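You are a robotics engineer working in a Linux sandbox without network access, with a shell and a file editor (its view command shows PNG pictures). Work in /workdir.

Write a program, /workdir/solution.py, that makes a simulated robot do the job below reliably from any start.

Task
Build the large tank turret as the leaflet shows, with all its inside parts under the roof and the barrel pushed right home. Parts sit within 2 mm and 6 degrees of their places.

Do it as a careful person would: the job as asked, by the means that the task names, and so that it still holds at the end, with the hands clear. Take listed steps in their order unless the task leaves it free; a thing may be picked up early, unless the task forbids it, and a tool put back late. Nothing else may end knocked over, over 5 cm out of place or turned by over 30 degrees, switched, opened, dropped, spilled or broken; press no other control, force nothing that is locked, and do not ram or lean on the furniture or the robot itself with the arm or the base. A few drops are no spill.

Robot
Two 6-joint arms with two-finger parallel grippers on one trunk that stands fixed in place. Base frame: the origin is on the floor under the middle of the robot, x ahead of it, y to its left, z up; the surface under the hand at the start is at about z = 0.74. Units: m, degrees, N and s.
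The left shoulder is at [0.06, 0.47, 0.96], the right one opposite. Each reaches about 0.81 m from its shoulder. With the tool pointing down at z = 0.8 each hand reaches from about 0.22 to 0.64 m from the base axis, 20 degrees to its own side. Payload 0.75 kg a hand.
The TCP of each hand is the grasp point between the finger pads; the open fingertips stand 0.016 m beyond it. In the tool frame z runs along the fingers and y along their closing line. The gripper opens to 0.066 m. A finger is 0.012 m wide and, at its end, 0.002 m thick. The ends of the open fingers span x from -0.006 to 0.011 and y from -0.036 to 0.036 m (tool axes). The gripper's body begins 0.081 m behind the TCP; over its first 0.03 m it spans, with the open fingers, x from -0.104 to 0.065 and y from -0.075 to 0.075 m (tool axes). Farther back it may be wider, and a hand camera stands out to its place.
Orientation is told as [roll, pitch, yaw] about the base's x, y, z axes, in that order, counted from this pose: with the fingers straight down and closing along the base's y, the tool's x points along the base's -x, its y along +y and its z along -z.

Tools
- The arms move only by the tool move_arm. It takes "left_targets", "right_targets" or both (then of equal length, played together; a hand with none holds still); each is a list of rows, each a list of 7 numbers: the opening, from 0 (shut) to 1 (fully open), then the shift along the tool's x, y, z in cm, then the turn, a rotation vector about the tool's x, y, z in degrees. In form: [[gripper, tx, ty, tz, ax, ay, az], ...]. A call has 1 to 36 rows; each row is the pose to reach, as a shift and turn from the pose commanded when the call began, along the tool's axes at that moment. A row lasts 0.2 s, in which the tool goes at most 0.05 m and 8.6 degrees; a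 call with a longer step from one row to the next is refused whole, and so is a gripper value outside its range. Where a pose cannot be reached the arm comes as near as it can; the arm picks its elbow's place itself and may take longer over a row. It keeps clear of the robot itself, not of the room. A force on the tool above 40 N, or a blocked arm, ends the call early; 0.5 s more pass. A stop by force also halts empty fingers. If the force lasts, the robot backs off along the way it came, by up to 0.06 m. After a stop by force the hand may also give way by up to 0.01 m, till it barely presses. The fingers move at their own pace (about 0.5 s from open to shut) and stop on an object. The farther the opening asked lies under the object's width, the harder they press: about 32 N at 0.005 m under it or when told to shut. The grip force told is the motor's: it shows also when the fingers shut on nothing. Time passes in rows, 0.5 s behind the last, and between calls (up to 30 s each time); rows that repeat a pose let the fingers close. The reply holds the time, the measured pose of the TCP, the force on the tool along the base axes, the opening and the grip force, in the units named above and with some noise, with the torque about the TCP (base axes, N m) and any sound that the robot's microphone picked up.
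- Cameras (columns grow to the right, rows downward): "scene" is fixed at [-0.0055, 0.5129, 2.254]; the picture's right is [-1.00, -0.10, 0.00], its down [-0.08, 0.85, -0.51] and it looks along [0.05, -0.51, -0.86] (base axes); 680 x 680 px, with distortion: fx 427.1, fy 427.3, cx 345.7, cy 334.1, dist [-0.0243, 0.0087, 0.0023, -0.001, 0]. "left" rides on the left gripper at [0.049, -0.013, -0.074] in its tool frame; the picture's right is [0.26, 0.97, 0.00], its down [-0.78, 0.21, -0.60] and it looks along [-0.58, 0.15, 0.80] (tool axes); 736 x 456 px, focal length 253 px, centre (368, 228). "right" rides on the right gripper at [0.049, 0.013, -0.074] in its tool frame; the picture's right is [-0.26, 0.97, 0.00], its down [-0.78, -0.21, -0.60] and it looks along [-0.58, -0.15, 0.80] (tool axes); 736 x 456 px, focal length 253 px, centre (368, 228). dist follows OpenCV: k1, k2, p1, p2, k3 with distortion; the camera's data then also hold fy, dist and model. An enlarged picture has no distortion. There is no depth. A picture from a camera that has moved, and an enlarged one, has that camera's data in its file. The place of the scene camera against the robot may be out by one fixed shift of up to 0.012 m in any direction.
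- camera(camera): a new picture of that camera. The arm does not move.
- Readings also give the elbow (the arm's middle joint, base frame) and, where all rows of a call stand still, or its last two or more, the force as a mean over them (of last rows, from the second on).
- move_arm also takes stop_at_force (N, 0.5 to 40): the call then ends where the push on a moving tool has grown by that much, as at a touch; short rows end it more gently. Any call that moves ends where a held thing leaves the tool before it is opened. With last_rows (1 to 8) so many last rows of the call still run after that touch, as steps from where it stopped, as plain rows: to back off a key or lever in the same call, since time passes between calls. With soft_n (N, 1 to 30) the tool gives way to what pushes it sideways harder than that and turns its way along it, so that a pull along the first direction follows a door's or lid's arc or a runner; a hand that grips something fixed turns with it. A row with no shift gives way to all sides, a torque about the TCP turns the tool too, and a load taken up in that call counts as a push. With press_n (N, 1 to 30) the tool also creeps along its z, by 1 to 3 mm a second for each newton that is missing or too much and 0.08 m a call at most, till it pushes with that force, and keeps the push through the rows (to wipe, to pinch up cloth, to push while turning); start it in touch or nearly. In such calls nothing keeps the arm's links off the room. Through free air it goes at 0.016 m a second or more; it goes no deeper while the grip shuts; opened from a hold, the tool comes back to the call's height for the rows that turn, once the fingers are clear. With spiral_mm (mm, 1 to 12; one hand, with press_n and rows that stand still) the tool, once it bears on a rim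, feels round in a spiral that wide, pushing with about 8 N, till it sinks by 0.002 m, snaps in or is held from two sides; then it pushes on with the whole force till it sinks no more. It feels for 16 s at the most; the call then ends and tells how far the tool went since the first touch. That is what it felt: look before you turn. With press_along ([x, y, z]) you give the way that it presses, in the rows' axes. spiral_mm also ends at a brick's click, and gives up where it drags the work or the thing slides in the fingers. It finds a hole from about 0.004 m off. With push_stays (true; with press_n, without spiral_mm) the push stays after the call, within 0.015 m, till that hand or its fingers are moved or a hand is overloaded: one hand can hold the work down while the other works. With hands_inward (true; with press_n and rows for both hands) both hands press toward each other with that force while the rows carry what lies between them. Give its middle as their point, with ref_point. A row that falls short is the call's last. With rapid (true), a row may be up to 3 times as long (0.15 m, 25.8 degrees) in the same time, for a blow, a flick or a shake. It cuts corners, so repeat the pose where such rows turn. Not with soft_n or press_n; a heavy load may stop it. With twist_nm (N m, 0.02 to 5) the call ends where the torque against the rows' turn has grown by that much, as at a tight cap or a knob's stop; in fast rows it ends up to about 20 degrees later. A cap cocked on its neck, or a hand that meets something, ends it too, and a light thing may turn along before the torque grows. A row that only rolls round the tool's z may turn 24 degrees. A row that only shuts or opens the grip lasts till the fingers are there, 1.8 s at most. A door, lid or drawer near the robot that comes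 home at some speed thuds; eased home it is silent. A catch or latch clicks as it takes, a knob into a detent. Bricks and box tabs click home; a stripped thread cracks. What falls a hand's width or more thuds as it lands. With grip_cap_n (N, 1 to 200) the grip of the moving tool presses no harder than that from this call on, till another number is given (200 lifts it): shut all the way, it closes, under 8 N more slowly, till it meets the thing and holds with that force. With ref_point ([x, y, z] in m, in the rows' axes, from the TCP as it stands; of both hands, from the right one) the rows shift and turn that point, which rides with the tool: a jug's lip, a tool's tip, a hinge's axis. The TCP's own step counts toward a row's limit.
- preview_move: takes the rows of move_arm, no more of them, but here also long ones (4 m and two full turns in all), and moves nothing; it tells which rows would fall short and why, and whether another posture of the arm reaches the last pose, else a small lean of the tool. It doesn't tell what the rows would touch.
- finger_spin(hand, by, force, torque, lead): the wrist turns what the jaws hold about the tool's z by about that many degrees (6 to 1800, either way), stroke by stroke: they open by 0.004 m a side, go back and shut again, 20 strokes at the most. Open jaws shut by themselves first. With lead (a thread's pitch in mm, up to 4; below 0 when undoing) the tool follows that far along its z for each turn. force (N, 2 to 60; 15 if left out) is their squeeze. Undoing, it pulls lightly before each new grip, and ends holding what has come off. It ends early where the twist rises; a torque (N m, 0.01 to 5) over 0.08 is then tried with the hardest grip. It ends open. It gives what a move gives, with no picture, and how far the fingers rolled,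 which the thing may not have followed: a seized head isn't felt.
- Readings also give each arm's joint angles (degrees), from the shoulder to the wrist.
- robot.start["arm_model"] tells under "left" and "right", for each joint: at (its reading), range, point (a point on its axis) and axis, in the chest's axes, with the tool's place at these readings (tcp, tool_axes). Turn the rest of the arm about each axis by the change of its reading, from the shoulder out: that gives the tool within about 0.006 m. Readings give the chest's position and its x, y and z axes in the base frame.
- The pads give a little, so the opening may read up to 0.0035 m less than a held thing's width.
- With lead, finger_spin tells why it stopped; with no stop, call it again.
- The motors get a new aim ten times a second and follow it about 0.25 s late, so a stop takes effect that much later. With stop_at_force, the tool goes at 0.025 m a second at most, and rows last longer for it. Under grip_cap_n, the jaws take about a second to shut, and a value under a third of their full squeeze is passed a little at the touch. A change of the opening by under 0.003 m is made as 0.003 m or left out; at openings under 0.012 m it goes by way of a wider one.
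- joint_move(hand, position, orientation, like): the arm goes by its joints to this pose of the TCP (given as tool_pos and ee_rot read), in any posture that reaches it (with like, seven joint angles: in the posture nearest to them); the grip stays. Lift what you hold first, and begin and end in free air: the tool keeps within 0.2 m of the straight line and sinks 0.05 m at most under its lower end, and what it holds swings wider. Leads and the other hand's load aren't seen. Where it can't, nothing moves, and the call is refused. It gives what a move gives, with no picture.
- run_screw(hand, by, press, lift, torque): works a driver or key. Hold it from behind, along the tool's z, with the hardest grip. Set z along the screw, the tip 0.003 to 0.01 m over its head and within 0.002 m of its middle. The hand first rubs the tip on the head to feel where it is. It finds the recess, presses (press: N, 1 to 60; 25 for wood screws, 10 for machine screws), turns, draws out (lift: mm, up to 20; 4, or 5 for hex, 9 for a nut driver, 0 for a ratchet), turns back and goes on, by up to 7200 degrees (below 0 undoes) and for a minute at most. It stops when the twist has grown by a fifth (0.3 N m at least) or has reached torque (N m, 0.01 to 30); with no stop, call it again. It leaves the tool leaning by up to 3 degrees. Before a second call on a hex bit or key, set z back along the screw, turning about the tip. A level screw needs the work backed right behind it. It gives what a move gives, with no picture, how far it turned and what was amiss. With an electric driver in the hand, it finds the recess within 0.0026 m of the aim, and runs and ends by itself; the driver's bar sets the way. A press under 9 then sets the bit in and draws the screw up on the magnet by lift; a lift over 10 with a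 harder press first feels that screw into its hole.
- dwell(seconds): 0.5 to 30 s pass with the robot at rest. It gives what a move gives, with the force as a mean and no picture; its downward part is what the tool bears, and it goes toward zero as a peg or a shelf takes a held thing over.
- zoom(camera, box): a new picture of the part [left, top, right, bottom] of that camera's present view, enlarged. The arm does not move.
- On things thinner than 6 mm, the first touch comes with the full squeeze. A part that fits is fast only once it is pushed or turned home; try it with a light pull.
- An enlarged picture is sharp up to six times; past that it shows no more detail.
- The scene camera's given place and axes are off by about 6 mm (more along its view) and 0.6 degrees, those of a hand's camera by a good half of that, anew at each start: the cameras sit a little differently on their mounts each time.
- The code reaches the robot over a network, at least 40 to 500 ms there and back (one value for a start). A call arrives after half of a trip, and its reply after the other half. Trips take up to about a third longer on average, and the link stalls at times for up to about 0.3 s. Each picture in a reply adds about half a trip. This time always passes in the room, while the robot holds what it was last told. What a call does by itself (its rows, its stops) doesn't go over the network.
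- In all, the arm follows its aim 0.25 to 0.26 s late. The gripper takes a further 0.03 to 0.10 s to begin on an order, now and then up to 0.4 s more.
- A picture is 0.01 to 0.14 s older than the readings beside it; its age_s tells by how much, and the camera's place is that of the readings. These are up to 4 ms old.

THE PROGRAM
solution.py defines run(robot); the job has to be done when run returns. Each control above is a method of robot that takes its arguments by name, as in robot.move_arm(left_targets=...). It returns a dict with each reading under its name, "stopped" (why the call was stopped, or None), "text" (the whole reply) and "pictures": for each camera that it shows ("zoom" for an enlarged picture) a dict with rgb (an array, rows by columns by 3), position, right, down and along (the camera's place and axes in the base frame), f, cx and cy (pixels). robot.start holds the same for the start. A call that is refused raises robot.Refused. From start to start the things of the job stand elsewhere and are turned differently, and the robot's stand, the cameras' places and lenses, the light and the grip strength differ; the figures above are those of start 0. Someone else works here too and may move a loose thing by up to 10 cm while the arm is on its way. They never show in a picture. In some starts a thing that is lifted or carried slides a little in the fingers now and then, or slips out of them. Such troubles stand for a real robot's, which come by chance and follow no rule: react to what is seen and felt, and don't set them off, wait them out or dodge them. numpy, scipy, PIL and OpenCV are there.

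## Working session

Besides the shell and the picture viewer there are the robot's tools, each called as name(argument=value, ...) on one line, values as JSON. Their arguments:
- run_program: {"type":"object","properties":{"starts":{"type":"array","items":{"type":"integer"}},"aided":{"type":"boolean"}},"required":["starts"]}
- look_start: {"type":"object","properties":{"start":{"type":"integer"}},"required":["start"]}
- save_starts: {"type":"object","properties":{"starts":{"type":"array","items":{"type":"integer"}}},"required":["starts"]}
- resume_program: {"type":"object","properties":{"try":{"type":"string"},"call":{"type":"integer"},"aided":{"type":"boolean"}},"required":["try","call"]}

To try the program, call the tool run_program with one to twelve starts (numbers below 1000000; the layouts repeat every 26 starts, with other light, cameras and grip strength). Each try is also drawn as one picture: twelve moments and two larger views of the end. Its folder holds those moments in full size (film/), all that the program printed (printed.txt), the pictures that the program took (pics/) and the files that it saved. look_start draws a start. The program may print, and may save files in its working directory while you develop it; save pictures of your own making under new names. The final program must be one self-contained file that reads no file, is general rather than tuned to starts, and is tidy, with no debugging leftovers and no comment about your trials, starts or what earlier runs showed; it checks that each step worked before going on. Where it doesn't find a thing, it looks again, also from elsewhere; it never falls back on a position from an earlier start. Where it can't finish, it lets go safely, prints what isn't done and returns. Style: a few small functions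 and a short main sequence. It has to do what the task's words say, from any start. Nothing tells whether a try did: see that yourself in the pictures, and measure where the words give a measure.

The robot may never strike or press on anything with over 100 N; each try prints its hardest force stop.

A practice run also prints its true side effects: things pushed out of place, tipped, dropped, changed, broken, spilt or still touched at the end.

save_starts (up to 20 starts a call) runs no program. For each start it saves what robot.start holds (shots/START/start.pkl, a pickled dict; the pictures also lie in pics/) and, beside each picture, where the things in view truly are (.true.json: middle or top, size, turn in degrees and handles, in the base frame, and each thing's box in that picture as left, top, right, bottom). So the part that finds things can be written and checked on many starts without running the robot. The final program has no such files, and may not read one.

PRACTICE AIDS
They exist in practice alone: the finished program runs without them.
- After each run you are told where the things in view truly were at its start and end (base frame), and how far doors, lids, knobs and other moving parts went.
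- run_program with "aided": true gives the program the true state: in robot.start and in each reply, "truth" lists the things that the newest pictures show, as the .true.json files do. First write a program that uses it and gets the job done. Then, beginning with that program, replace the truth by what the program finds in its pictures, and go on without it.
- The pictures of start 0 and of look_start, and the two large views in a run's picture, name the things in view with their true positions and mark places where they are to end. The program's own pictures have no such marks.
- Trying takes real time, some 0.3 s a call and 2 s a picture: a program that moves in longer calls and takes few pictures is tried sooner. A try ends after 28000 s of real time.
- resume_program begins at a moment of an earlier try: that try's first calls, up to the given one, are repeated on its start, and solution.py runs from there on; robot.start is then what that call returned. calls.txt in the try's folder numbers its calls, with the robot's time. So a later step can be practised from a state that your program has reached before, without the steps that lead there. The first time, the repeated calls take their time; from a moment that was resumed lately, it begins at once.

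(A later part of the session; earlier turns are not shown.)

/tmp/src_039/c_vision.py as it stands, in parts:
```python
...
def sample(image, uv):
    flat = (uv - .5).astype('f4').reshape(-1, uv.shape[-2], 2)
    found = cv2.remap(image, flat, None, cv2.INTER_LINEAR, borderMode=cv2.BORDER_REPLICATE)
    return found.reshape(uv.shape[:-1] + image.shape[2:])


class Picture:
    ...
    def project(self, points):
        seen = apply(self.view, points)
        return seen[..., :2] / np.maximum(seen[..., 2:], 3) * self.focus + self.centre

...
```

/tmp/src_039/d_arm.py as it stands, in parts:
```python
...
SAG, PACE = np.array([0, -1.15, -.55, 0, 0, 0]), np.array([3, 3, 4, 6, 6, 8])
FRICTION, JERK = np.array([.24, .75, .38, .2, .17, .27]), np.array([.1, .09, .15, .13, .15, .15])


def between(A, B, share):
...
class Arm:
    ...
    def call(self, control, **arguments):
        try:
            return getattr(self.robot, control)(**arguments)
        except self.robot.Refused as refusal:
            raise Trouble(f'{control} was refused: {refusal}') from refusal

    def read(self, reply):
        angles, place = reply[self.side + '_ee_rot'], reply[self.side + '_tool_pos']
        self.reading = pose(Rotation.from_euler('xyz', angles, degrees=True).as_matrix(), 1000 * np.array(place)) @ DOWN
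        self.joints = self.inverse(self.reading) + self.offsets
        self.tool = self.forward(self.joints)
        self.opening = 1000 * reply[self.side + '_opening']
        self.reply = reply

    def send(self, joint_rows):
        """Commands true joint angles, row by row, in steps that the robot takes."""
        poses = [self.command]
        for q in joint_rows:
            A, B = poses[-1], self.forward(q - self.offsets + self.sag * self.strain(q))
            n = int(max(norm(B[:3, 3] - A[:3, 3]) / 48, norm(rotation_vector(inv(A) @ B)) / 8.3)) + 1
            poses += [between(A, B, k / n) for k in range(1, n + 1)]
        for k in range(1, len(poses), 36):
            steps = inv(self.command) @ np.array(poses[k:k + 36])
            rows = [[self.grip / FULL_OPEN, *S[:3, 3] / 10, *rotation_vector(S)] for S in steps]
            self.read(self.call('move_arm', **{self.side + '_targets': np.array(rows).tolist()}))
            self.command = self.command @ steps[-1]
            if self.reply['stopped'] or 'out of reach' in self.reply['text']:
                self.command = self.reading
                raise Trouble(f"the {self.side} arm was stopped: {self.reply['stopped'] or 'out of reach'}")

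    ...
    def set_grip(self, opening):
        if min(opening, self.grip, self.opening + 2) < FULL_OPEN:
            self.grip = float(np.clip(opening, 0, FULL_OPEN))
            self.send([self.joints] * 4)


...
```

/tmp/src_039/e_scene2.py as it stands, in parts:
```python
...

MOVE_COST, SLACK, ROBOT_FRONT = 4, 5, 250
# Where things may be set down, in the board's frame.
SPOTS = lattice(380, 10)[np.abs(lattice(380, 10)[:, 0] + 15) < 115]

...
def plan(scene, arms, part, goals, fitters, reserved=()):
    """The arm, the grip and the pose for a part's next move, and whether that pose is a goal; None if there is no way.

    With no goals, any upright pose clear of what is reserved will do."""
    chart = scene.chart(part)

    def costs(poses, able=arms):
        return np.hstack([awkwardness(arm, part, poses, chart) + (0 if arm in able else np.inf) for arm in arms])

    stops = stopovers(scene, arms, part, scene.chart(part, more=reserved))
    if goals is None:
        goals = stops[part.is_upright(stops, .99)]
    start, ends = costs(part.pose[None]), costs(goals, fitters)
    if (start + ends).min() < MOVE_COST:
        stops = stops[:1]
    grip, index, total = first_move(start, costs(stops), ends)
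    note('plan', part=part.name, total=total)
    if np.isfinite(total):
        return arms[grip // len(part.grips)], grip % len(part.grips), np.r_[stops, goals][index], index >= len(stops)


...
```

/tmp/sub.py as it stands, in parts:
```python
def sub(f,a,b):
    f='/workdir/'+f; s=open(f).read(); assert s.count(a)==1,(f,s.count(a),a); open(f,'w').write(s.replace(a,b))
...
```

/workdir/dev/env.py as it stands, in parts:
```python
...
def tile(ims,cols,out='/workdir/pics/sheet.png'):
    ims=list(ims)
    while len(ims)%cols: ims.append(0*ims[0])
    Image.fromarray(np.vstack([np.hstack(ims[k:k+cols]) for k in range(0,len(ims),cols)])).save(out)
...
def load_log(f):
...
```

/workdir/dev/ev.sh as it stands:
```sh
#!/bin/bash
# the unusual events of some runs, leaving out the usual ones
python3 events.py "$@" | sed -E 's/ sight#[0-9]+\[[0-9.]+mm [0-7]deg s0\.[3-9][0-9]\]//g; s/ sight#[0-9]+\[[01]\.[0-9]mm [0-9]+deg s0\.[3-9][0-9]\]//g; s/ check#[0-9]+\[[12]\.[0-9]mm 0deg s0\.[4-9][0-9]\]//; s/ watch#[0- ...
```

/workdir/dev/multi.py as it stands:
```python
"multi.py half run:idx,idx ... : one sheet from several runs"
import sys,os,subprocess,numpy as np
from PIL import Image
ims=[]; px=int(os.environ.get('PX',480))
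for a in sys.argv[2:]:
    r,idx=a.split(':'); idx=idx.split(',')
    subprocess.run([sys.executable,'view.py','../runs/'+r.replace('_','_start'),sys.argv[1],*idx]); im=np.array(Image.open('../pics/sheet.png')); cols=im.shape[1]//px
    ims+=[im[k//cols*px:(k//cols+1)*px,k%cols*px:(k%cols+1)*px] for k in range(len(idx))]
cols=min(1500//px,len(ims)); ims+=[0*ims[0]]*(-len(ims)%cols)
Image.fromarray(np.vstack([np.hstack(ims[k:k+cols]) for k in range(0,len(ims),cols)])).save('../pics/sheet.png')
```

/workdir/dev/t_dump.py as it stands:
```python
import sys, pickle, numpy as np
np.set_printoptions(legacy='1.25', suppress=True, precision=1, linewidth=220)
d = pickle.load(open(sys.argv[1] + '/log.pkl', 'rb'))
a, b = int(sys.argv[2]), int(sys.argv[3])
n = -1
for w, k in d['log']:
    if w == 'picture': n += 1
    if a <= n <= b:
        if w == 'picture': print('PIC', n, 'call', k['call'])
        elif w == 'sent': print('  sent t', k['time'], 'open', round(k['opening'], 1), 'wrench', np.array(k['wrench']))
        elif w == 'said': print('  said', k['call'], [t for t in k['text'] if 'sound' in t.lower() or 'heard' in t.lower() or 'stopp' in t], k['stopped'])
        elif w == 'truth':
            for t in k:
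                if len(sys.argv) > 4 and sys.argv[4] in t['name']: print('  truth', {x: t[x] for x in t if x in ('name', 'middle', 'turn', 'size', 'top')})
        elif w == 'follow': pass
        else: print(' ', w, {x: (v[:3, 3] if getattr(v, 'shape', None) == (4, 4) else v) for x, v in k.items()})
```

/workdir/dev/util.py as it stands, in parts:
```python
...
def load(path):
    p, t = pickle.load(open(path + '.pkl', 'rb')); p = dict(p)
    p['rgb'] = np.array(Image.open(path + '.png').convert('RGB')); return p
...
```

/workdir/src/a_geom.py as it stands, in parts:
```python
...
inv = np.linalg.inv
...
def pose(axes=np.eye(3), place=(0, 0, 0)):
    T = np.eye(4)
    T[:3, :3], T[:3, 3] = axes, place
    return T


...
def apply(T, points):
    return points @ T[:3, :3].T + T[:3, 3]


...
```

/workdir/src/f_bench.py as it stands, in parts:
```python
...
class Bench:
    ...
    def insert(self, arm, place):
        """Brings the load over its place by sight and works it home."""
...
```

```bash
cd /workdir/dev && cat > t_weak.py <<'E'
from env import *
import glob, collections
stat = collections.defaultdict(lambda: collections.defaultdict(list))
for f in sorted(glob.glob('../runs/0[34]*_start*/log.pkl')):
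    if int(f.split('/')[2][:3]) < 33: continue
    try: L = pickle.load(open(f, 'rb'))['log']
    except Exception: continue
    forces = []
    for w, k in L:
        if w == 'picture': last = k
        if w == 'sight' and k['part'] != 'barrel': forces.append(last['reply'][last['side'] + '_grasp_force'])
    if not forces: continue
    g = 'weak' if np.median(forces) < 25 else 'mid' if np.median(forces) < 31 else 'strong'
    cur = 'shell'; cnt = collections.Counter(); n = 0
    for w, k in L:
        if w == 'part': cur = k['part']
        if w == 'gripped': n = 0
        if w == 'sight':
            n += 1
            d = inv(k['was']) @ k['T']
            ang = np.degrees(np.arccos(min(1, d[2, 2])))
            stat[k['part'], 'tilt' + ('1' if n == 1 else '2')][g].append(ang)
        if w == 'trouble': cnt[cur, 'trouble'] += 1
        if w == 'insert' and k['short'] > 2.2: cnt[cur, 'reoffer'] += 1
        if w == 'wiggle': cnt[cur, 'wiggle'] += 1
    for p in ['shell', 'rack', 'radio', 'seat', 'breech', 'mantlet', 'roof', 'small hatch', 'cupola', 'wide hatch', 'barrel']:
        for x in ('trouble', 'reoffer', 'wiggle'): stat[p, x][g].append(cnt[p, x])
for key in sorted(stat):
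    print(key, '  '.join(f"{g} n{len(v)} mean {np.mean(v):.2f} max {np.max(v):.0f}" for g in ('weak', 'strong') for v in [stat[key][g]] if v))
E
python3 t_weak.py
```

```text
('barrel', 'reoffer') weak n21 mean 0.00 max 0  strong n60 mean 0.00 max 0
('barrel', 'tilt1') weak n20 mean 0.35 max 5  strong n68 mean 0.53 max 8
('barrel', 'tilt2') weak n39 mean 0.40 max 1  strong n124 mean 0.60 max 7
('barrel', 'trouble') weak n21 mean 0.00 max 0  strong n60 mean 0.30 max 9
('barrel', 'wiggle') weak n21 mean 0.00 max 0  strong n60 mean 0.00 max 0
('breech', 'reoffer') weak n21 mean 0.00 max 0  strong n60 mean 0.02 max 1
('breech', 'tilt1') weak n28 mean 0.68 max 13  strong n96 mean 0.33 max 9
('breech', 'tilt2') weak n46 mean 0.36 max 5  strong n143 mean 0.19 max 6
('breech', 'trouble') weak n21 mean 0.05 max 1  strong n60 mean 0.03 max 1
('breech', 'wiggle') weak n21 mean 0.52 max 4  strong n60 mean 0.68 max 7
('cupola', 'reoffer') weak n21 mean 0.00 max 0  strong n60 mean 0.10 max 6
('cupola', 'tilt1') weak n38 mean 0.24 max 7  strong n109 mean 0.18 max 7
('cupola', 'tilt2') weak n55 mean 0.10 max 2  strong n160 mean 0.04 max 1
('cupola', 'trouble') weak n21 mean 0.05 max 1  strong n60 mean 0.05 max 1
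('cupola', 'wiggle') weak n21 mean 0.10 max 1  strong n60 mean 0.63 max 17
('mantlet', 'reoffer') weak n21 mean 0.00 max 0  strong n60 mean 0.02 max 1
('mantlet', 'tilt1') weak n41 mean 0.18 max 4  strong n107 mean 0.55 max 8
('mantlet', 'tilt2') weak n58 mean 0.42 max 9  strong n154 mean 0.78 max 20
('mantlet', 'trouble') weak n21 mean 0.10 max 1  strong n60 mean 0.15 max 9
('mantlet', 'wiggle') weak n21 mean 1.19 max 7  strong n60 mean 1.42 max 14
('rack', 'reoffer') weak n21 mean 0.00 max 0  strong n60 mean 0.10 max 6
('rack', 'tilt1') weak n36 mean 0.07 max 1  strong n107 mean 0.50 max 11
('rack', 'tilt2') weak n55 mean 0.07 max 2  strong n162 mean 0.25 max 10
('rack', 'trouble') weak n21 mean 0.00 max 0  strong n60 mean 0.18 max 9
('rack', 'wiggle') weak n21 mean 0.57 max 2  strong n60 mean 0.78 max 20
('radio', 'reoffer') weak n21 mean 0.14 max 2  strong n60 mean 0.12 max 6
('radio', 'tilt1') weak n22 mean 0.45 max 7  strong n82 mean 0.06 max 1
('radio', 'tilt2') weak n44 mean 0.03 max 0  strong n138 mean 0.04 max 1
('radio', 'trouble') weak n21 mean 0.48 max 9  strong n60 mean 0.05 max 1
('radio', 'wiggle') weak n21 mean 1.14 max 8  strong n60 mean 1.35 max 23
('roof', 'reoffer') weak n21 mean 0.00 max 0  strong n60 mean 0.00 max 0
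('roof', 'tilt1') weak n22 mean 0.21 max 0  strong n60 mean 0.26 max 1
('roof', 'tilt2') weak n38 mean 0.43 max 12  strong n110 mean 0.30 max 5
('roof', 'trouble') weak n21 mean 0.48 max 9  strong n60 mean 0.17 max 2
('roof', 'wiggle') weak n21 mean 0.81 max 3  strong n60 mean 0.60 max 4
('seat', 'reoffer') weak n21 mean 0.00 max 0  strong n60 mean 0.00 max 0
('seat', 'tilt1') weak n65 mean 0.52 max 5  strong n181 mean 0.41 max 4
('seat', 'tilt2') weak n102 mean 0.21 max 4  strong n276 mean 0.11 max 11
('seat', 'trouble') weak n21 mean 0.00 max 0  strong n60 mean 0.03 max 1
('seat', 'wiggle') weak n21 mean 1.05 max 3  strong n60 mean 1.37 max 6
('shell', 'reoffer') weak n21 mean 0.00 max 0  strong n60 mean 0.00 max 0
('shell', 'tilt1') weak n22 mean 2.92 max 6  strong n62 mean 3.08 max 6
('shell', 'tilt2') weak n20 mean 4.11 max 7  strong n53 mean 4.12 max 10
('shell', 'trouble') weak n21 mean 0.10 max 1  strong n60 mean 0.07 max 1
('shell', 'wiggle') weak n21 mean 0.00 max 0  strong n60 mean 0.00 max 0
('small hatch', 'reoffer') weak n21 mean 0.00 max 0  strong n60 mean 0.23 max 6
('small hatch', 'tilt1') weak n38 mean 0.52 max 3  strong n108 mean 1.07 max 9
('small hatch', 'tilt2') weak n55 mean 0.00 max 0  strong n168 mean 0.09 max 4
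('small hatch', 'trouble') weak n21 mean 0.00 max 0  strong n60 mean 0.12 max 2
('small hatch', 'wiggle') weak n21 mean 0.67 max 3  strong n60 mean 1.57 max 20
('wide hatch', 'reoffer') weak n21 mean 0.00 max 0  strong n60 mean 0.00 max 0
('wide hatch', 'tilt1') weak n38 mean 0.43 max 5  strong n108 mean 0.29 max 3
('wide hatch', 'tilt2') weak n55 mean 0.01 max 0  strong n154 mean 0.03 max 2
('wide hatch', 'trouble') weak n21 mean 0.00 max 0  strong n60 mean 0.00 max 0
('wide hatch', 'wiggle') weak n21 mean 0.33 max 4  strong n60 mean 0.53 max 3
```

```bash
cd /workdir && python3 - <<'E'
import sys; sys.path.insert(0,'/tmp')
from sub import sub
sub('src/d_arm.py', """FRICTION, JERK = np.array([.24, .75, .38, .2, .17, .27]), np.array([.1, .09, .15, .13, .15, .15])
""", """FRICTION, JERK = np.array([.24, .75, .38, .2, .17, .27]), np.array([.1, .09, .15, .13, .15, .15])
SQUEEZE = 21  # N; the cast parts are brittle
""")
sub('src/d_arm.py', """self.read(self.call('move_arm', **{self.side + '_targets': np.array(rows).tolist()}))""",
 """self.read(self.call('move_arm', grip_cap_n=SQUEEZE, **{self.side + '_targets': np.array(rows).tolist()}))""")
sub('src/d_arm.py', "self.send([self.joints] * 4)", "self.send([self.joints] * 6)")
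sub('src/e_scene2.py', """MOVE_COST, SLACK, ROBOT_FRONT = 4, 5, 250
""", """MOVE_COST, SLACK, ROBOT_FRONT = 4, 5, 250
WEDGING = 50  # fingers that stand wider than this get wedged between the shell's walls
""")
sub('src/e_scene2.py', """    start, ends = costs(part.pose[None]), costs(goals, fitters)
""", """    start, ends = costs(part.pose[None]), costs(goals, fitters)
    ends[:, np.tile(part.widths, len(arms)) > WEDGING] = np.inf
""")
E
grep -n '.\{121,\}' src/*.py | grep -v "note("; dev/mk.sh src/*.py dev/logger.py dev/x_build.py; cd dev; ./ev.sh ../runs/040_start{77,82,83,84,85,87,88,89,90,91,92};  python3 judge.py ../runs/040_start* | grep -v "\. \. \. \. \. \. \. \. \. \. \.$"
```

```text
1642 solution.py
040_start77: site3 P(seat) P(shell)
  radio@153: P pick#40[3.1mm 16deg s0.72] Pw I-0.5 
  seat@182: P P pick#49[5.1mm 0deg s0.47] sight#50[7.2mm 0deg s0.28]w I-2.0 
  mantlet@298: P P !!#68 the left arm was stopped: stopped in row 7 (left hand): the held thing left!! P pick#84[4.3mm 0deg s0.69]w I-0.6 
  cupola@503: P P pick#106[1.6mm 8deg s0.66] I-0.1 
  barrel@616: P 19/-0 15/-0 10/-0 7/-0 2/-0 -1/-0 -1/2 -2/3 -2/5 -2/7 watch#125[7mm s0.36]
040_start82: search#24(rack>rack 0.29) site8 P(seat) P(shell)
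  radio@165: P sight#42[0.2mm 0deg s0.21]ww I4.7 w I0.1 
  cupola@438: P P pick#87[4.1mm 3deg s0.72] I-0.3 
  barrel@549: P 18/-0 13/-0 10/-0 6/-0 1/-0 -0/-0 -1/1 -0/3 -0/5 watch#106[5mm s0.36]
040_start83: site6 P(radio) P(seat) P(shell)
  rack@123: P P pick#38[1.5mm 12deg s0.42] P pick#39[2.1mm 13deg s0.30] P P I-1.1 
  seat@257: P P sight#59[0.1mm 0deg s0.13]ww I1.3 
  mantlet@373: P P pick#76[7.6mm 0deg s0.77]w I-0.4 
  small hatch@470: P P pick#90[6.1mm 1deg s0.75]ww I1.1 
040_start84: site1 P(shell)
  small hatch@339: P pick#71[20.6mm 127deg s0.02] !!#71 the small hatch is no longer where it was!! P P I0.4 
  cupola@434: P sight#96[2.5mm 17deg s0.50] P I0.3 
040_start85: site0 P(breech) P(shell) sight#30[5.4mm 2deg s0.28]
040_start87: site3 P(breech) P(shell)
  seat@217: P pick#50[15.3mm 0deg s0.05] !!#50 the seat is no longer where it was!! P I0.2 
  cupola@452: P pick#98[0.4mm 10deg s0.66] sight#99[2.7mm 17deg s0.60] Pw I0.7 
040_start88: site3 P(radio) pick#26[16.9mm 101deg s0.07] !!#26 the radio is no longer where it was!! site0 P(shell) sight#43[7.4mm 4deg s0.29]
040_start89: site14 P(rack) P(radio) P(breech) P(barrel) P(shell)
  cupola@432: P pick#85[1.8mm 6deg s0.58] P pick#88[36.1mm 63deg s0.19] !!#88 the cupola is no longer where it was!! P I-0.1  check#108[3.2mm 0deg s0.42]
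040_start90: site7 P(seat) P(seat) P(shell) sight#33[8.9mm 6deg s0.28] sight#34[3.4mm 10deg s0.47]
  small hatch@384: P pick#77[4.2mm 2deg s0.59] P pick#80[4.4mm 1deg s0.72] I0.2 
  cupola@435: P P pick#88[4.6mm 1deg s0.67]ww I1.3 
  barrel@553: P watch#104[6mm s0.47] watch#105[6mm s0.43] watch#106[6mm s0.48] 18/-0 14/-0 9/-0 6/-0 3/-0 -1/-0 -1/3 -1/7 -1/9 -1/13 watch#107[5mm s0.43]
040_start91: site17 P(seat) P(roof) P(shell)
  rack@125: Pw I0.8  check#39[2.3mm 0deg s0.36]
040_start92: site3 P(rack) P(shell)
  small hatch@350: P P pick#74[4.0mm 1deg s0.80] I-0.2 
040_start77 . . . . . mantl [-1 1 0] y0 t179 . . . . .
040_start86 rack [-2518 -10389 -60752] y-1 t9 radio [-100 193  -5] y41 t0 seat unseen seat unseen breec [-243 -33  -5] y-111 t0 mantl [64 62 -12] y110 t16 roof [-190 121 -44] y-64 t0 small [210 145 -51] y67 t0 cupol [391 235 -50] y-30 t0 wide [522 262 -67] y-0 t0 barre [55 24 -15] y-0 t0
040_start89 . . . . . . . . . wide [0 -2 0] y-0 t0 .
040_start91 . . . . . . . . cupol [1 -1 0] y-4 t0 . .
```

```bash
cd /workdir/dev && python3 t_dump.py ../runs/040_start77 63 69 | grep -v "said [0-9]* \[\] None" | cut -c1-220; python3 - <<'E'
import pickle, numpy as np
L = pickle.load(open('../runs/040_start77/log.pkl', 'rb'))['log']
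n = -1; pend = None
for w, k in L:
    if w == 'truth': pend = k
    if w == 'picture':
        n += 1
        if n in (20, 62,63, 64, 65, 66, 67, 68,69, 83, 84, 85, 86, 88):
            print(n, [(t['centre'], t['yaw'], t['tilt'], t['size']) for t in (pend['things'] if isinstance(pend, dict) else pend) if 'mantlet' in t['name']])
E
PX=370 python3 multi.py 45 040_77:64,65,66,67,68,83,84,85
```

```text
PIC 63 call 298
  watch {'was': array([364.6, 212. , 748.2]), 'T': array([364.9, 213.3, 748.2]), 'score': 0.49678071584341965}
  check {'part': 'breech', 'was': array([364.6, 171.9, 751.9]), 'T': array([362.7, 169.8, 751.2]), 'score': 0.5020252325985386, 'drift': 1.0583994528936131}
  part {'part': 'mantlet', 'call': 298}
  state {'name': 'mantlet', 'call': 298, 'arms': [{'side': 'left', 'sign': 1, 'shoulder': array([ 60, 470, 960]), 'offsets': array([ 0.3,  0.2, -0.7,  0.3,  2.3,  2.1]), 'sag': array([-0.1, -1.5, -0.4,  0. ,  0.1, -0.1])
       [ -0. ,   1. ,   0. ,   0.2],
       [ -0.6,   0. ,  -0.8,  26.4],
       [  0. ,   0. ,   0. ,   1. ]]), 'reading': array([[ -0. ,   1. ,   0. , 363.1],
       [  0.8,   0. ,   0.5, 168.1],
       [  0.5,   0. ,  -0.8, 830.5],
       [  0. ,   0. ,   0. ,   1. ]]), 'joints': array([-53.6,  42.1,  76.4,  20. ,  90.4,  31.6]), 'tool': array([[  0. ,   1. ,   0. , 363.4],
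       [  0.8,  -0. ,   0.6, 173.5],
       [  0.6,   0. ,  -0.8, 835.1],
       [  0. ,   0. ,   0. ,   1. ]]), 'opening': 66.0, 'command': array([[ -0. ,   1. ,   0. , 365.4],
       [  0.9,   0. ,   0.5, 163.9],
       [  0.5,   0. ,  -0.9, 841.9],
       [  0. ,   0. ,   0. ,   1. ]]), 'mount': array([[  0.3,  -0.8,  -0.6,  48.2],
       [  1. ,   0.2,   0.2,  -8.3],
       [  0. ,  -0.6,   0.8, -72.2],
       [  0. ,   0. ,   0. ,   1. ]])}, {'side': 'right', 'sign': -1, 'shoulder': array([  60, -470,  960]), 'offsets': array([-0.9, -0. , -0.5,  3.2,  1.2,  0.9]), 'sag': array([-0. , -1. , -0.5,  0. , -0.1,  0. ]), 'pl
       [ 1. , -0. , -0. , -0.5],
       [-0. , -0.3, -1. , 35.5],
       [ 0. ,  0. ,  0. ,  1. ]]), 'reading': array([[  -1. ,   -0. ,    0. ,  265.3],
       [  -0. ,    1. ,   -0. , -386.5],
       [  -0. ,   -0. ,   -1. ,  968.6],
       [   0. ,    0. ,    0. ,    1. ]]), 'joints': array([ 24. , -24.2, 131.2,  -0.1,  72.8,  24.3]), 'tool': array([[  -1. ,    0. ,    0. ,  260.7],
       [   0. ,    1. ,    0. , -381. ],
       [  -0. ,    0. ,   -1. ,  970.7],
       [   0. ,    0. ,    0. ,    1. ]]), 'opening': 32.300000000000004, 'command': array([[  -1. ,   -0. ,    0.1,  267.3],
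       [  -0. ,    1. ,   -0. , -384.5],
       [  -0. ,   -0. ,   -1. ,  972.5],
       [   0. ,    0. ,    0. ,    1. ]]), 'mount': array([[ -0.3,  -0.8,  -0.6,  46.8],
       [  1. ,  -0.2,  -0.2,  13.6],
       [  0. ,  -0.6,   0.8, -71.3],
       [  0. ,   0. ,   0. ,   1. ]])}], 'board': array([433.1,  53.1, 747.8]), 'busy': 0, 'poses': [array([[ -0. ,   1. ,   0. , 364.9],
       [ -1. ,  -0. ,  -0. , 213.3],
       [ -0. ,  -0. ,   1. , 748.2],
       [  0. ,   0. ,   0. ,   1. ]]), array([[  0. ,  -1. ,  -0. , 363.3],
       [  1. ,   0. ,  -0. , 266.1],
       [  0. ,  -0. ,   1. , 751.7],
       [  0. ,   0. ,   0. ,   1. ]]), array([[ -0. ,   1. ,  -0. , 400.4],
       [ -1. ,  -0. ,   0. , 182.7],
       [  0. ,   0. ,   1. , 751.9],
       [  0. ,   0. ,   0. ,   1. ]]), array([[ -1. ,   0.2,  -0. , 397.1],
       [ -0.2,  -1. ,  -0. , 223.8],
       [ -0. ,   0. ,   1. , 750.6],
       [  0. ,   0. ,   0. ,   1. ]]), array([[ -0. ,   1. ,  -0. , 335.2],
       [ -1. ,  -0. ,  -0. , 225.2],
       [ -0. ,   0. ,   1. , 750.5],
       [  0. ,   0. ,   0. ,   1. ]]), array([[ -0. ,   1. ,  -0. , 365. ],
       [ -1. ,  -0. ,  -0. , 170.2],
       [ -0. ,   0. ,   1. , 752.4],
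       [  0. ,   0. ,   0. ,   1. ]]), array([[  -1. ,    0.1,   -0.2,  430.1],
       [  -0.1,   -1. ,   -0. , -117.1],
       [  -0.2,   -0. ,    1. ,  747.7],
       [   0. ,    0. ,    0. ,    1. ]]), array([[ -0.4,   0.9,   0. , 465.3],
       [ -0.9,  -0.4,   0. , 400.8],
       [  0. ,  -0. ,   1. , 754.9],
       [  0. ,   0. ,   0. ,   1. ]]), array([[  -0.4,   -0.7,   -0.5,  278.4],
       [   0.9,   -0.5,    0. , -297.7],
       [  -0.3,   -0.5,    0.8,  750.9],
       [   0. ,    0. ,    0. ,    1. ]]), array([[   0.5,   -0.9,   -0. ,  400. ],
       [   0.9,    0.5,    0. , -317.3],
       [   0. ,   -0. ,    1. ,  754.2],
       [   0. ,    0. ,    0. ,    1. ]]), array([[   1. ,   -0.2,   -0. ,  364.9],
       [   0.2,    1. ,    0. , -205.8],
       [   0. ,   -0. ,    1. ,  754.1],
       [   0. ,    0. ,    0. ,    1. ]]), array([[ -0. ,   1. ,   0. , 321.6],
       [ -0. ,   0. ,  -1. , -16.6],
       [ -1. ,  -0. ,   0. , 763.9],
       [  0. ,   0. ,   0. ,   1. ]])], 'loose': [True, False, False, False, False, False, True, True, True, True, True, True], 'site': array([362.5, 212.8, 747.8])}
  plan {'part': 'mantlet', 'total': 7.75201443304265}
  sent t 747.5 open 66.0 wrench [ 0.6 -0.8 -0.8  0.  -0.1  0.1]
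  sent t 749.2 open 66.0 wrench [-1.9  0.2  0.1 -0.1  0.1  0.1]
  sent t 759.6 open 66.0 wrench [-4.5 -3.8 -2.3  0.1 -0.1 -0.1]
PIC 64 call 303
  pick {'part': 'mantlet', 'was': array([ 430.1, -117.1,  747.7]), 'T': array([ 431.1, -116.6,  749.1]), 'score': 0.7699053775308455, 'grip': array([23. ,  0. , 29.9])}
  sent t 761.9 open 29.0 wrench [ 2.   1.6  0.6 -0.1  0.1  0. ]
  sent t 764.7 open 29.0 wrench [ 0.9  1.   0.3 -0.1 -0.   0. ]
  nudge {'miss': 2.0095064350020775}
  sent t 766.8 open 29.0 wrench [-3.1 -3.   0.1 -0.  -0.1 -0.1]
  nudge {'miss': 0.6280391187770233}
  sent t 768.8 open 29.0 wrench [-1.  -1.9 -0.2  0.1 -0.1 -0.1]
  nudge {'miss': 1.4173915292638477}
  sent t 771.1 open 29.0 wrench [-3.4 -2.6  0.6 -0.1 -0.  -0.1]
  nudge {'miss': 0.5642218789394029}
  sent t 772.7 open 21.0 wrench [-4.7 -4.9  0.7  0.1 -0.1  0.1]
  gripped {'opening': 21.0, 'width': 22, 'miss': array([ 0.2,  0. , -0.3])}
  sent t 774.8 open 21.0 wrench [ 0.7  0.6 -1.5 -0.1  0.1  0. ]
PIC 65 call 311
  sight {'part': 'mantlet', 'was': array([ 430.9, -116. ,  766.4]), 'T': array([ 430.5, -115.7,  766.4]), 'score': 0.6592914536661804, 'opening': 21.0}
  sent t 777.9 open 21.0 wrench [ 6.4  6.1 -1.4 -0.1  0.1  0.1]
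  sent t 780.7 open 21.0 wrench [-2.  -0.3 -1.   0.1 -0.1 -0.1]
  sent t 783.2 open 21.0 wrench [ 3.6  4.4 -1.   0.  -0.  -0.1]
PIC 66 call 315
  sight {'part': 'mantlet', 'was': array([394.7,   3.1, 760.4]), 'T': array([394.5,   3.1, 760.5]), 'score': 0.6826362112992528, 'opening': 21.0}
  sent t 785.9 open 21.0 wrench [-1.4 -3.9 -0.9  0.1  0.   0.1]
  nudge {'miss': 2.6128320432878165}
  sent t 788.0 open 21.0 wrench [ 0.9  0.9 -0.1 -0.1  0.  -0. ]
  nudge {'miss': 0.4943191656308226}
  sent t 789.8 open 21.0 wrench [-0.6 -0.5  0.1 -0.1 -0.  -0. ]
  push {'lag': 1.5327777551669897, 'off': array([-0.9, -0.6, -1.5]), 'force': [-0.6, -0.5, 0.1]}
  sent t 791.7 open 21.0 wrench [-1.9 -4.8  0.   0.  -0.1  0. ]
  push {'lag': -0.4349595541881399, 'off': array([-0.2, -0.3,  0.4]), 'force': [-1.9, -4.8, 0.0]}
  sent t 793.4 open 28.0 wrench [-2.6 -4.2 -0.6  0.1 -0.1  0. ]
  sent t 795.8 open 28.0 wrench [-2.7 -6.2 -1.9  0.1  0.   0.1]
  sent t 798.1 open 28.0 wrench [ 0.7  1.1 -2.1  0.1  0.   0. ]
  plan {'part': 'mantlet', 'total': 1.9155226273609969}
  sent t 805.7 open 28.0 wrench [ 0.9  1.4  0.1 -0.1  0.1 -0.1]
  sent t 812.0 open 66.0 wrench [-2.   5.1 -0.4 -0.1 -0.1  0.1]
PIC 67 call 325
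  pick {'part': 'mantlet', 'was': array([393.9,   3.1, 748.7]), 'T': array([395.5,   0.5, 749.1]), 'score': 0.6632279671349061, 'grip': array([25.9,  0. , 28.9])}
  sent t 814.3 open 38.0 wrench [ 2.4 -5.9 -1.8  0.1 -0.1  0. ]
  sent t 817.2 open 38.0 wrench [-0.4  0.8 -1.6  0.1 -0.  -0. ]
  nudge {'miss': 0.5404255624151434}
  sent t 819.2 open 38.0 wrench [ 2.3 -6.2 -1.7  0.1 -0.1  0. ]
  nudge {'miss': 1.7887297823641042}
  sent t 821.3 open 38.0 wrench [-1.5  2.8 -1.6 -0.1 -0.1  0. ]
  nudge {'miss': 0.44541067637461573}
  sent t 822.9 open 21.1 wrench [-3.8  5.6  0.9 -0.1 -0.   0. ]
  gripped {'opening': 21.1, 'width': 22, 'miss': array([ 0.4, -0.1, -1.5])}
  sent t 825.0 open 21.1 wrench [ 3.7 -8.7 -3.1  0.1  0.1  0. ]
PIC 68 call 332
  sight {'part': 'mantlet', 'was': array([394.7,   0.9, 767.2]), 'T': array([394.3,   0.9, 767.2]), 'score': 0.6160674806469733, 'opening': 21.1}
  said 333 ['stopped in row 7 (left hand): the held thing left the tool; the commanded pose is now the measured one'] stopped in row 7 (left hand): the held thing left the tool; the commanded pose is now the measured one
  trouble {'text': 'the left arm was stopped: stopped in row 7 (left hand): the held thing left the tool; the commanded pose is now the measured one'}
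  sent t 829.8 open 0.0 wrench [ 1.2 -0.9 -4.2  0.1  0.1 -0.1]
  sent t 831.5 open 6.0 wrench [ 0.7 -1.2 -5.3 -0.1  0.1 -0.1]
  sent t 837.8 open 6.0 wrench [-0.6  0.1 -0.2 -0.   0.1  0.1]
  sent t 840.6 open 28.0 wrench [-3.5 -2.3 -2.2  0.1 -0.1  0.1]
  sent t 843.9 open 65.5 wrench [ 3.7 -0.4  0.6 -0.   0.1 -0.1]
  sent t 846.3 open 65.5 wrench [-0.8 -0.8 -1.8 -0.1 -0.1  0.1]
PIC 69 call 342
  sent t 850.0 open 65.5 wrench [ 3.3 -0.5 -1.  -0.1 -0.   0. ]
20 [([0.412, -0.122, 0.763], -176.0, 16, [0.032, 0.04, 0.038])]
62 [([0.412, -0.122, 0.763], -176.0, 16, [0.032, 0.04, 0.038])]
63 [([0.412, -0.122, 0.763], -176.0, 16, [0.032, 0.04, 0.038])]
64 [([0.412, -0.122, 0.763], -176.0, 16, [0.032, 0.04, 0.038])]
65 [([0.412, -0.121, 0.781], -176.0, 16, [0.032, 0.04, 0.038])]
66 [([0.376, -0.001, 0.775], 180.0, 16, [0.032, 0.04, 0.038])]
67 [([0.375, -0.002, 0.763], 180.0, 16, [0.032, 0.04, 0.038])]
68 [([0.374, -0.001, 0.782], 180.0, 16, [0.032, 0.04, 0.038])]
69 [([0.359, -0.006, 0.764], 172.0, 90, [0.032, 0.04, 0.038])]
83 [([0.359, -0.006, 0.764], 172.0, 90, [0.032, 0.04, 0.038])]
84 [([0.359, -0.006, 0.764], 172.0, 90, [0.032, 0.04, 0.038])]
85 [([0.359, -0.006, 0.784], -61.0, 90, [0.032, 0.04, 0.038])]
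86 [([0.366, 0.1, 0.837], -89.0, 176, [0.032, 0.04, 0.038])]
88 [([0.366, 0.101, 0.775], -91.0, 179, [0.032, 0.04, 0.038])]
```

View /workdir/pics/sheet.png

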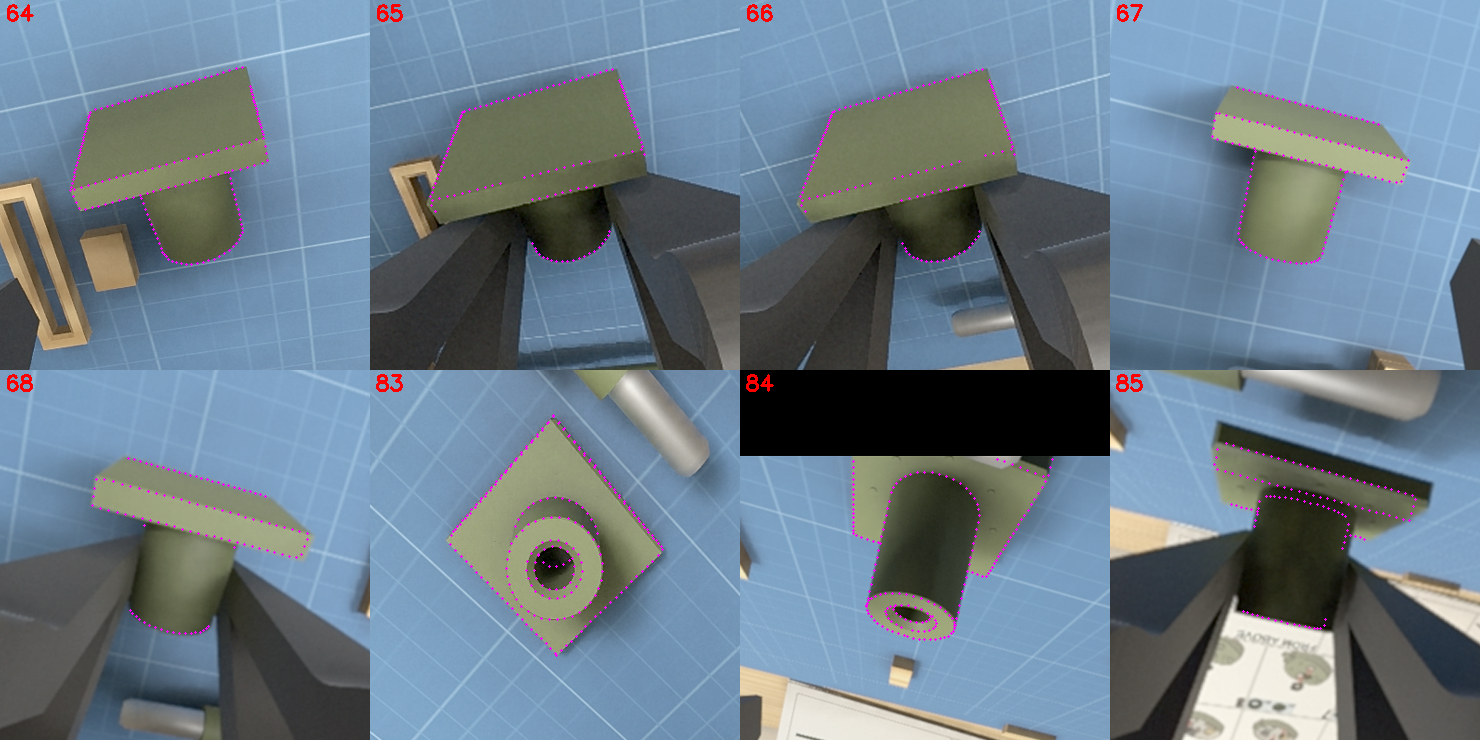

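```bash
cd /workdir/dev && python3 - <<'E'
from env import *
arms, pics, notes, B = load_log('../runs/040_start77')
L = pickle.load(open('../runs/040_start77/log.pkl', 'rb'))['log']
n = -1; poses = {}
for w, k in L:
    if w == 'picture': n += 1
    if w in ('search', 'pick') and k['part'] == 'mantlet': poses[n] = k['T']
ims = []
for n in (83, 84):
    T = poses[n]; g = np.stack(np.meshgrid(np.linspace(-24, 24, 600), np.linspace(43, -5, 600)), -1)
    P = apply(T, np.dstack([0 * g[..., 0] + 5, g])); im = sample(pics[n].rgb, pics[n].project(P)).astype('f4')
    hp = im - cv2.GaussianBlur(im, (0, 0), 25); ims.append(np.clip(cv2.GaussianBlur(hp, (0, 0), 2) * 6 + 128, 0, 255).astype('u1'))
tile(ims, 2)
E
```

```text
(no output)
```

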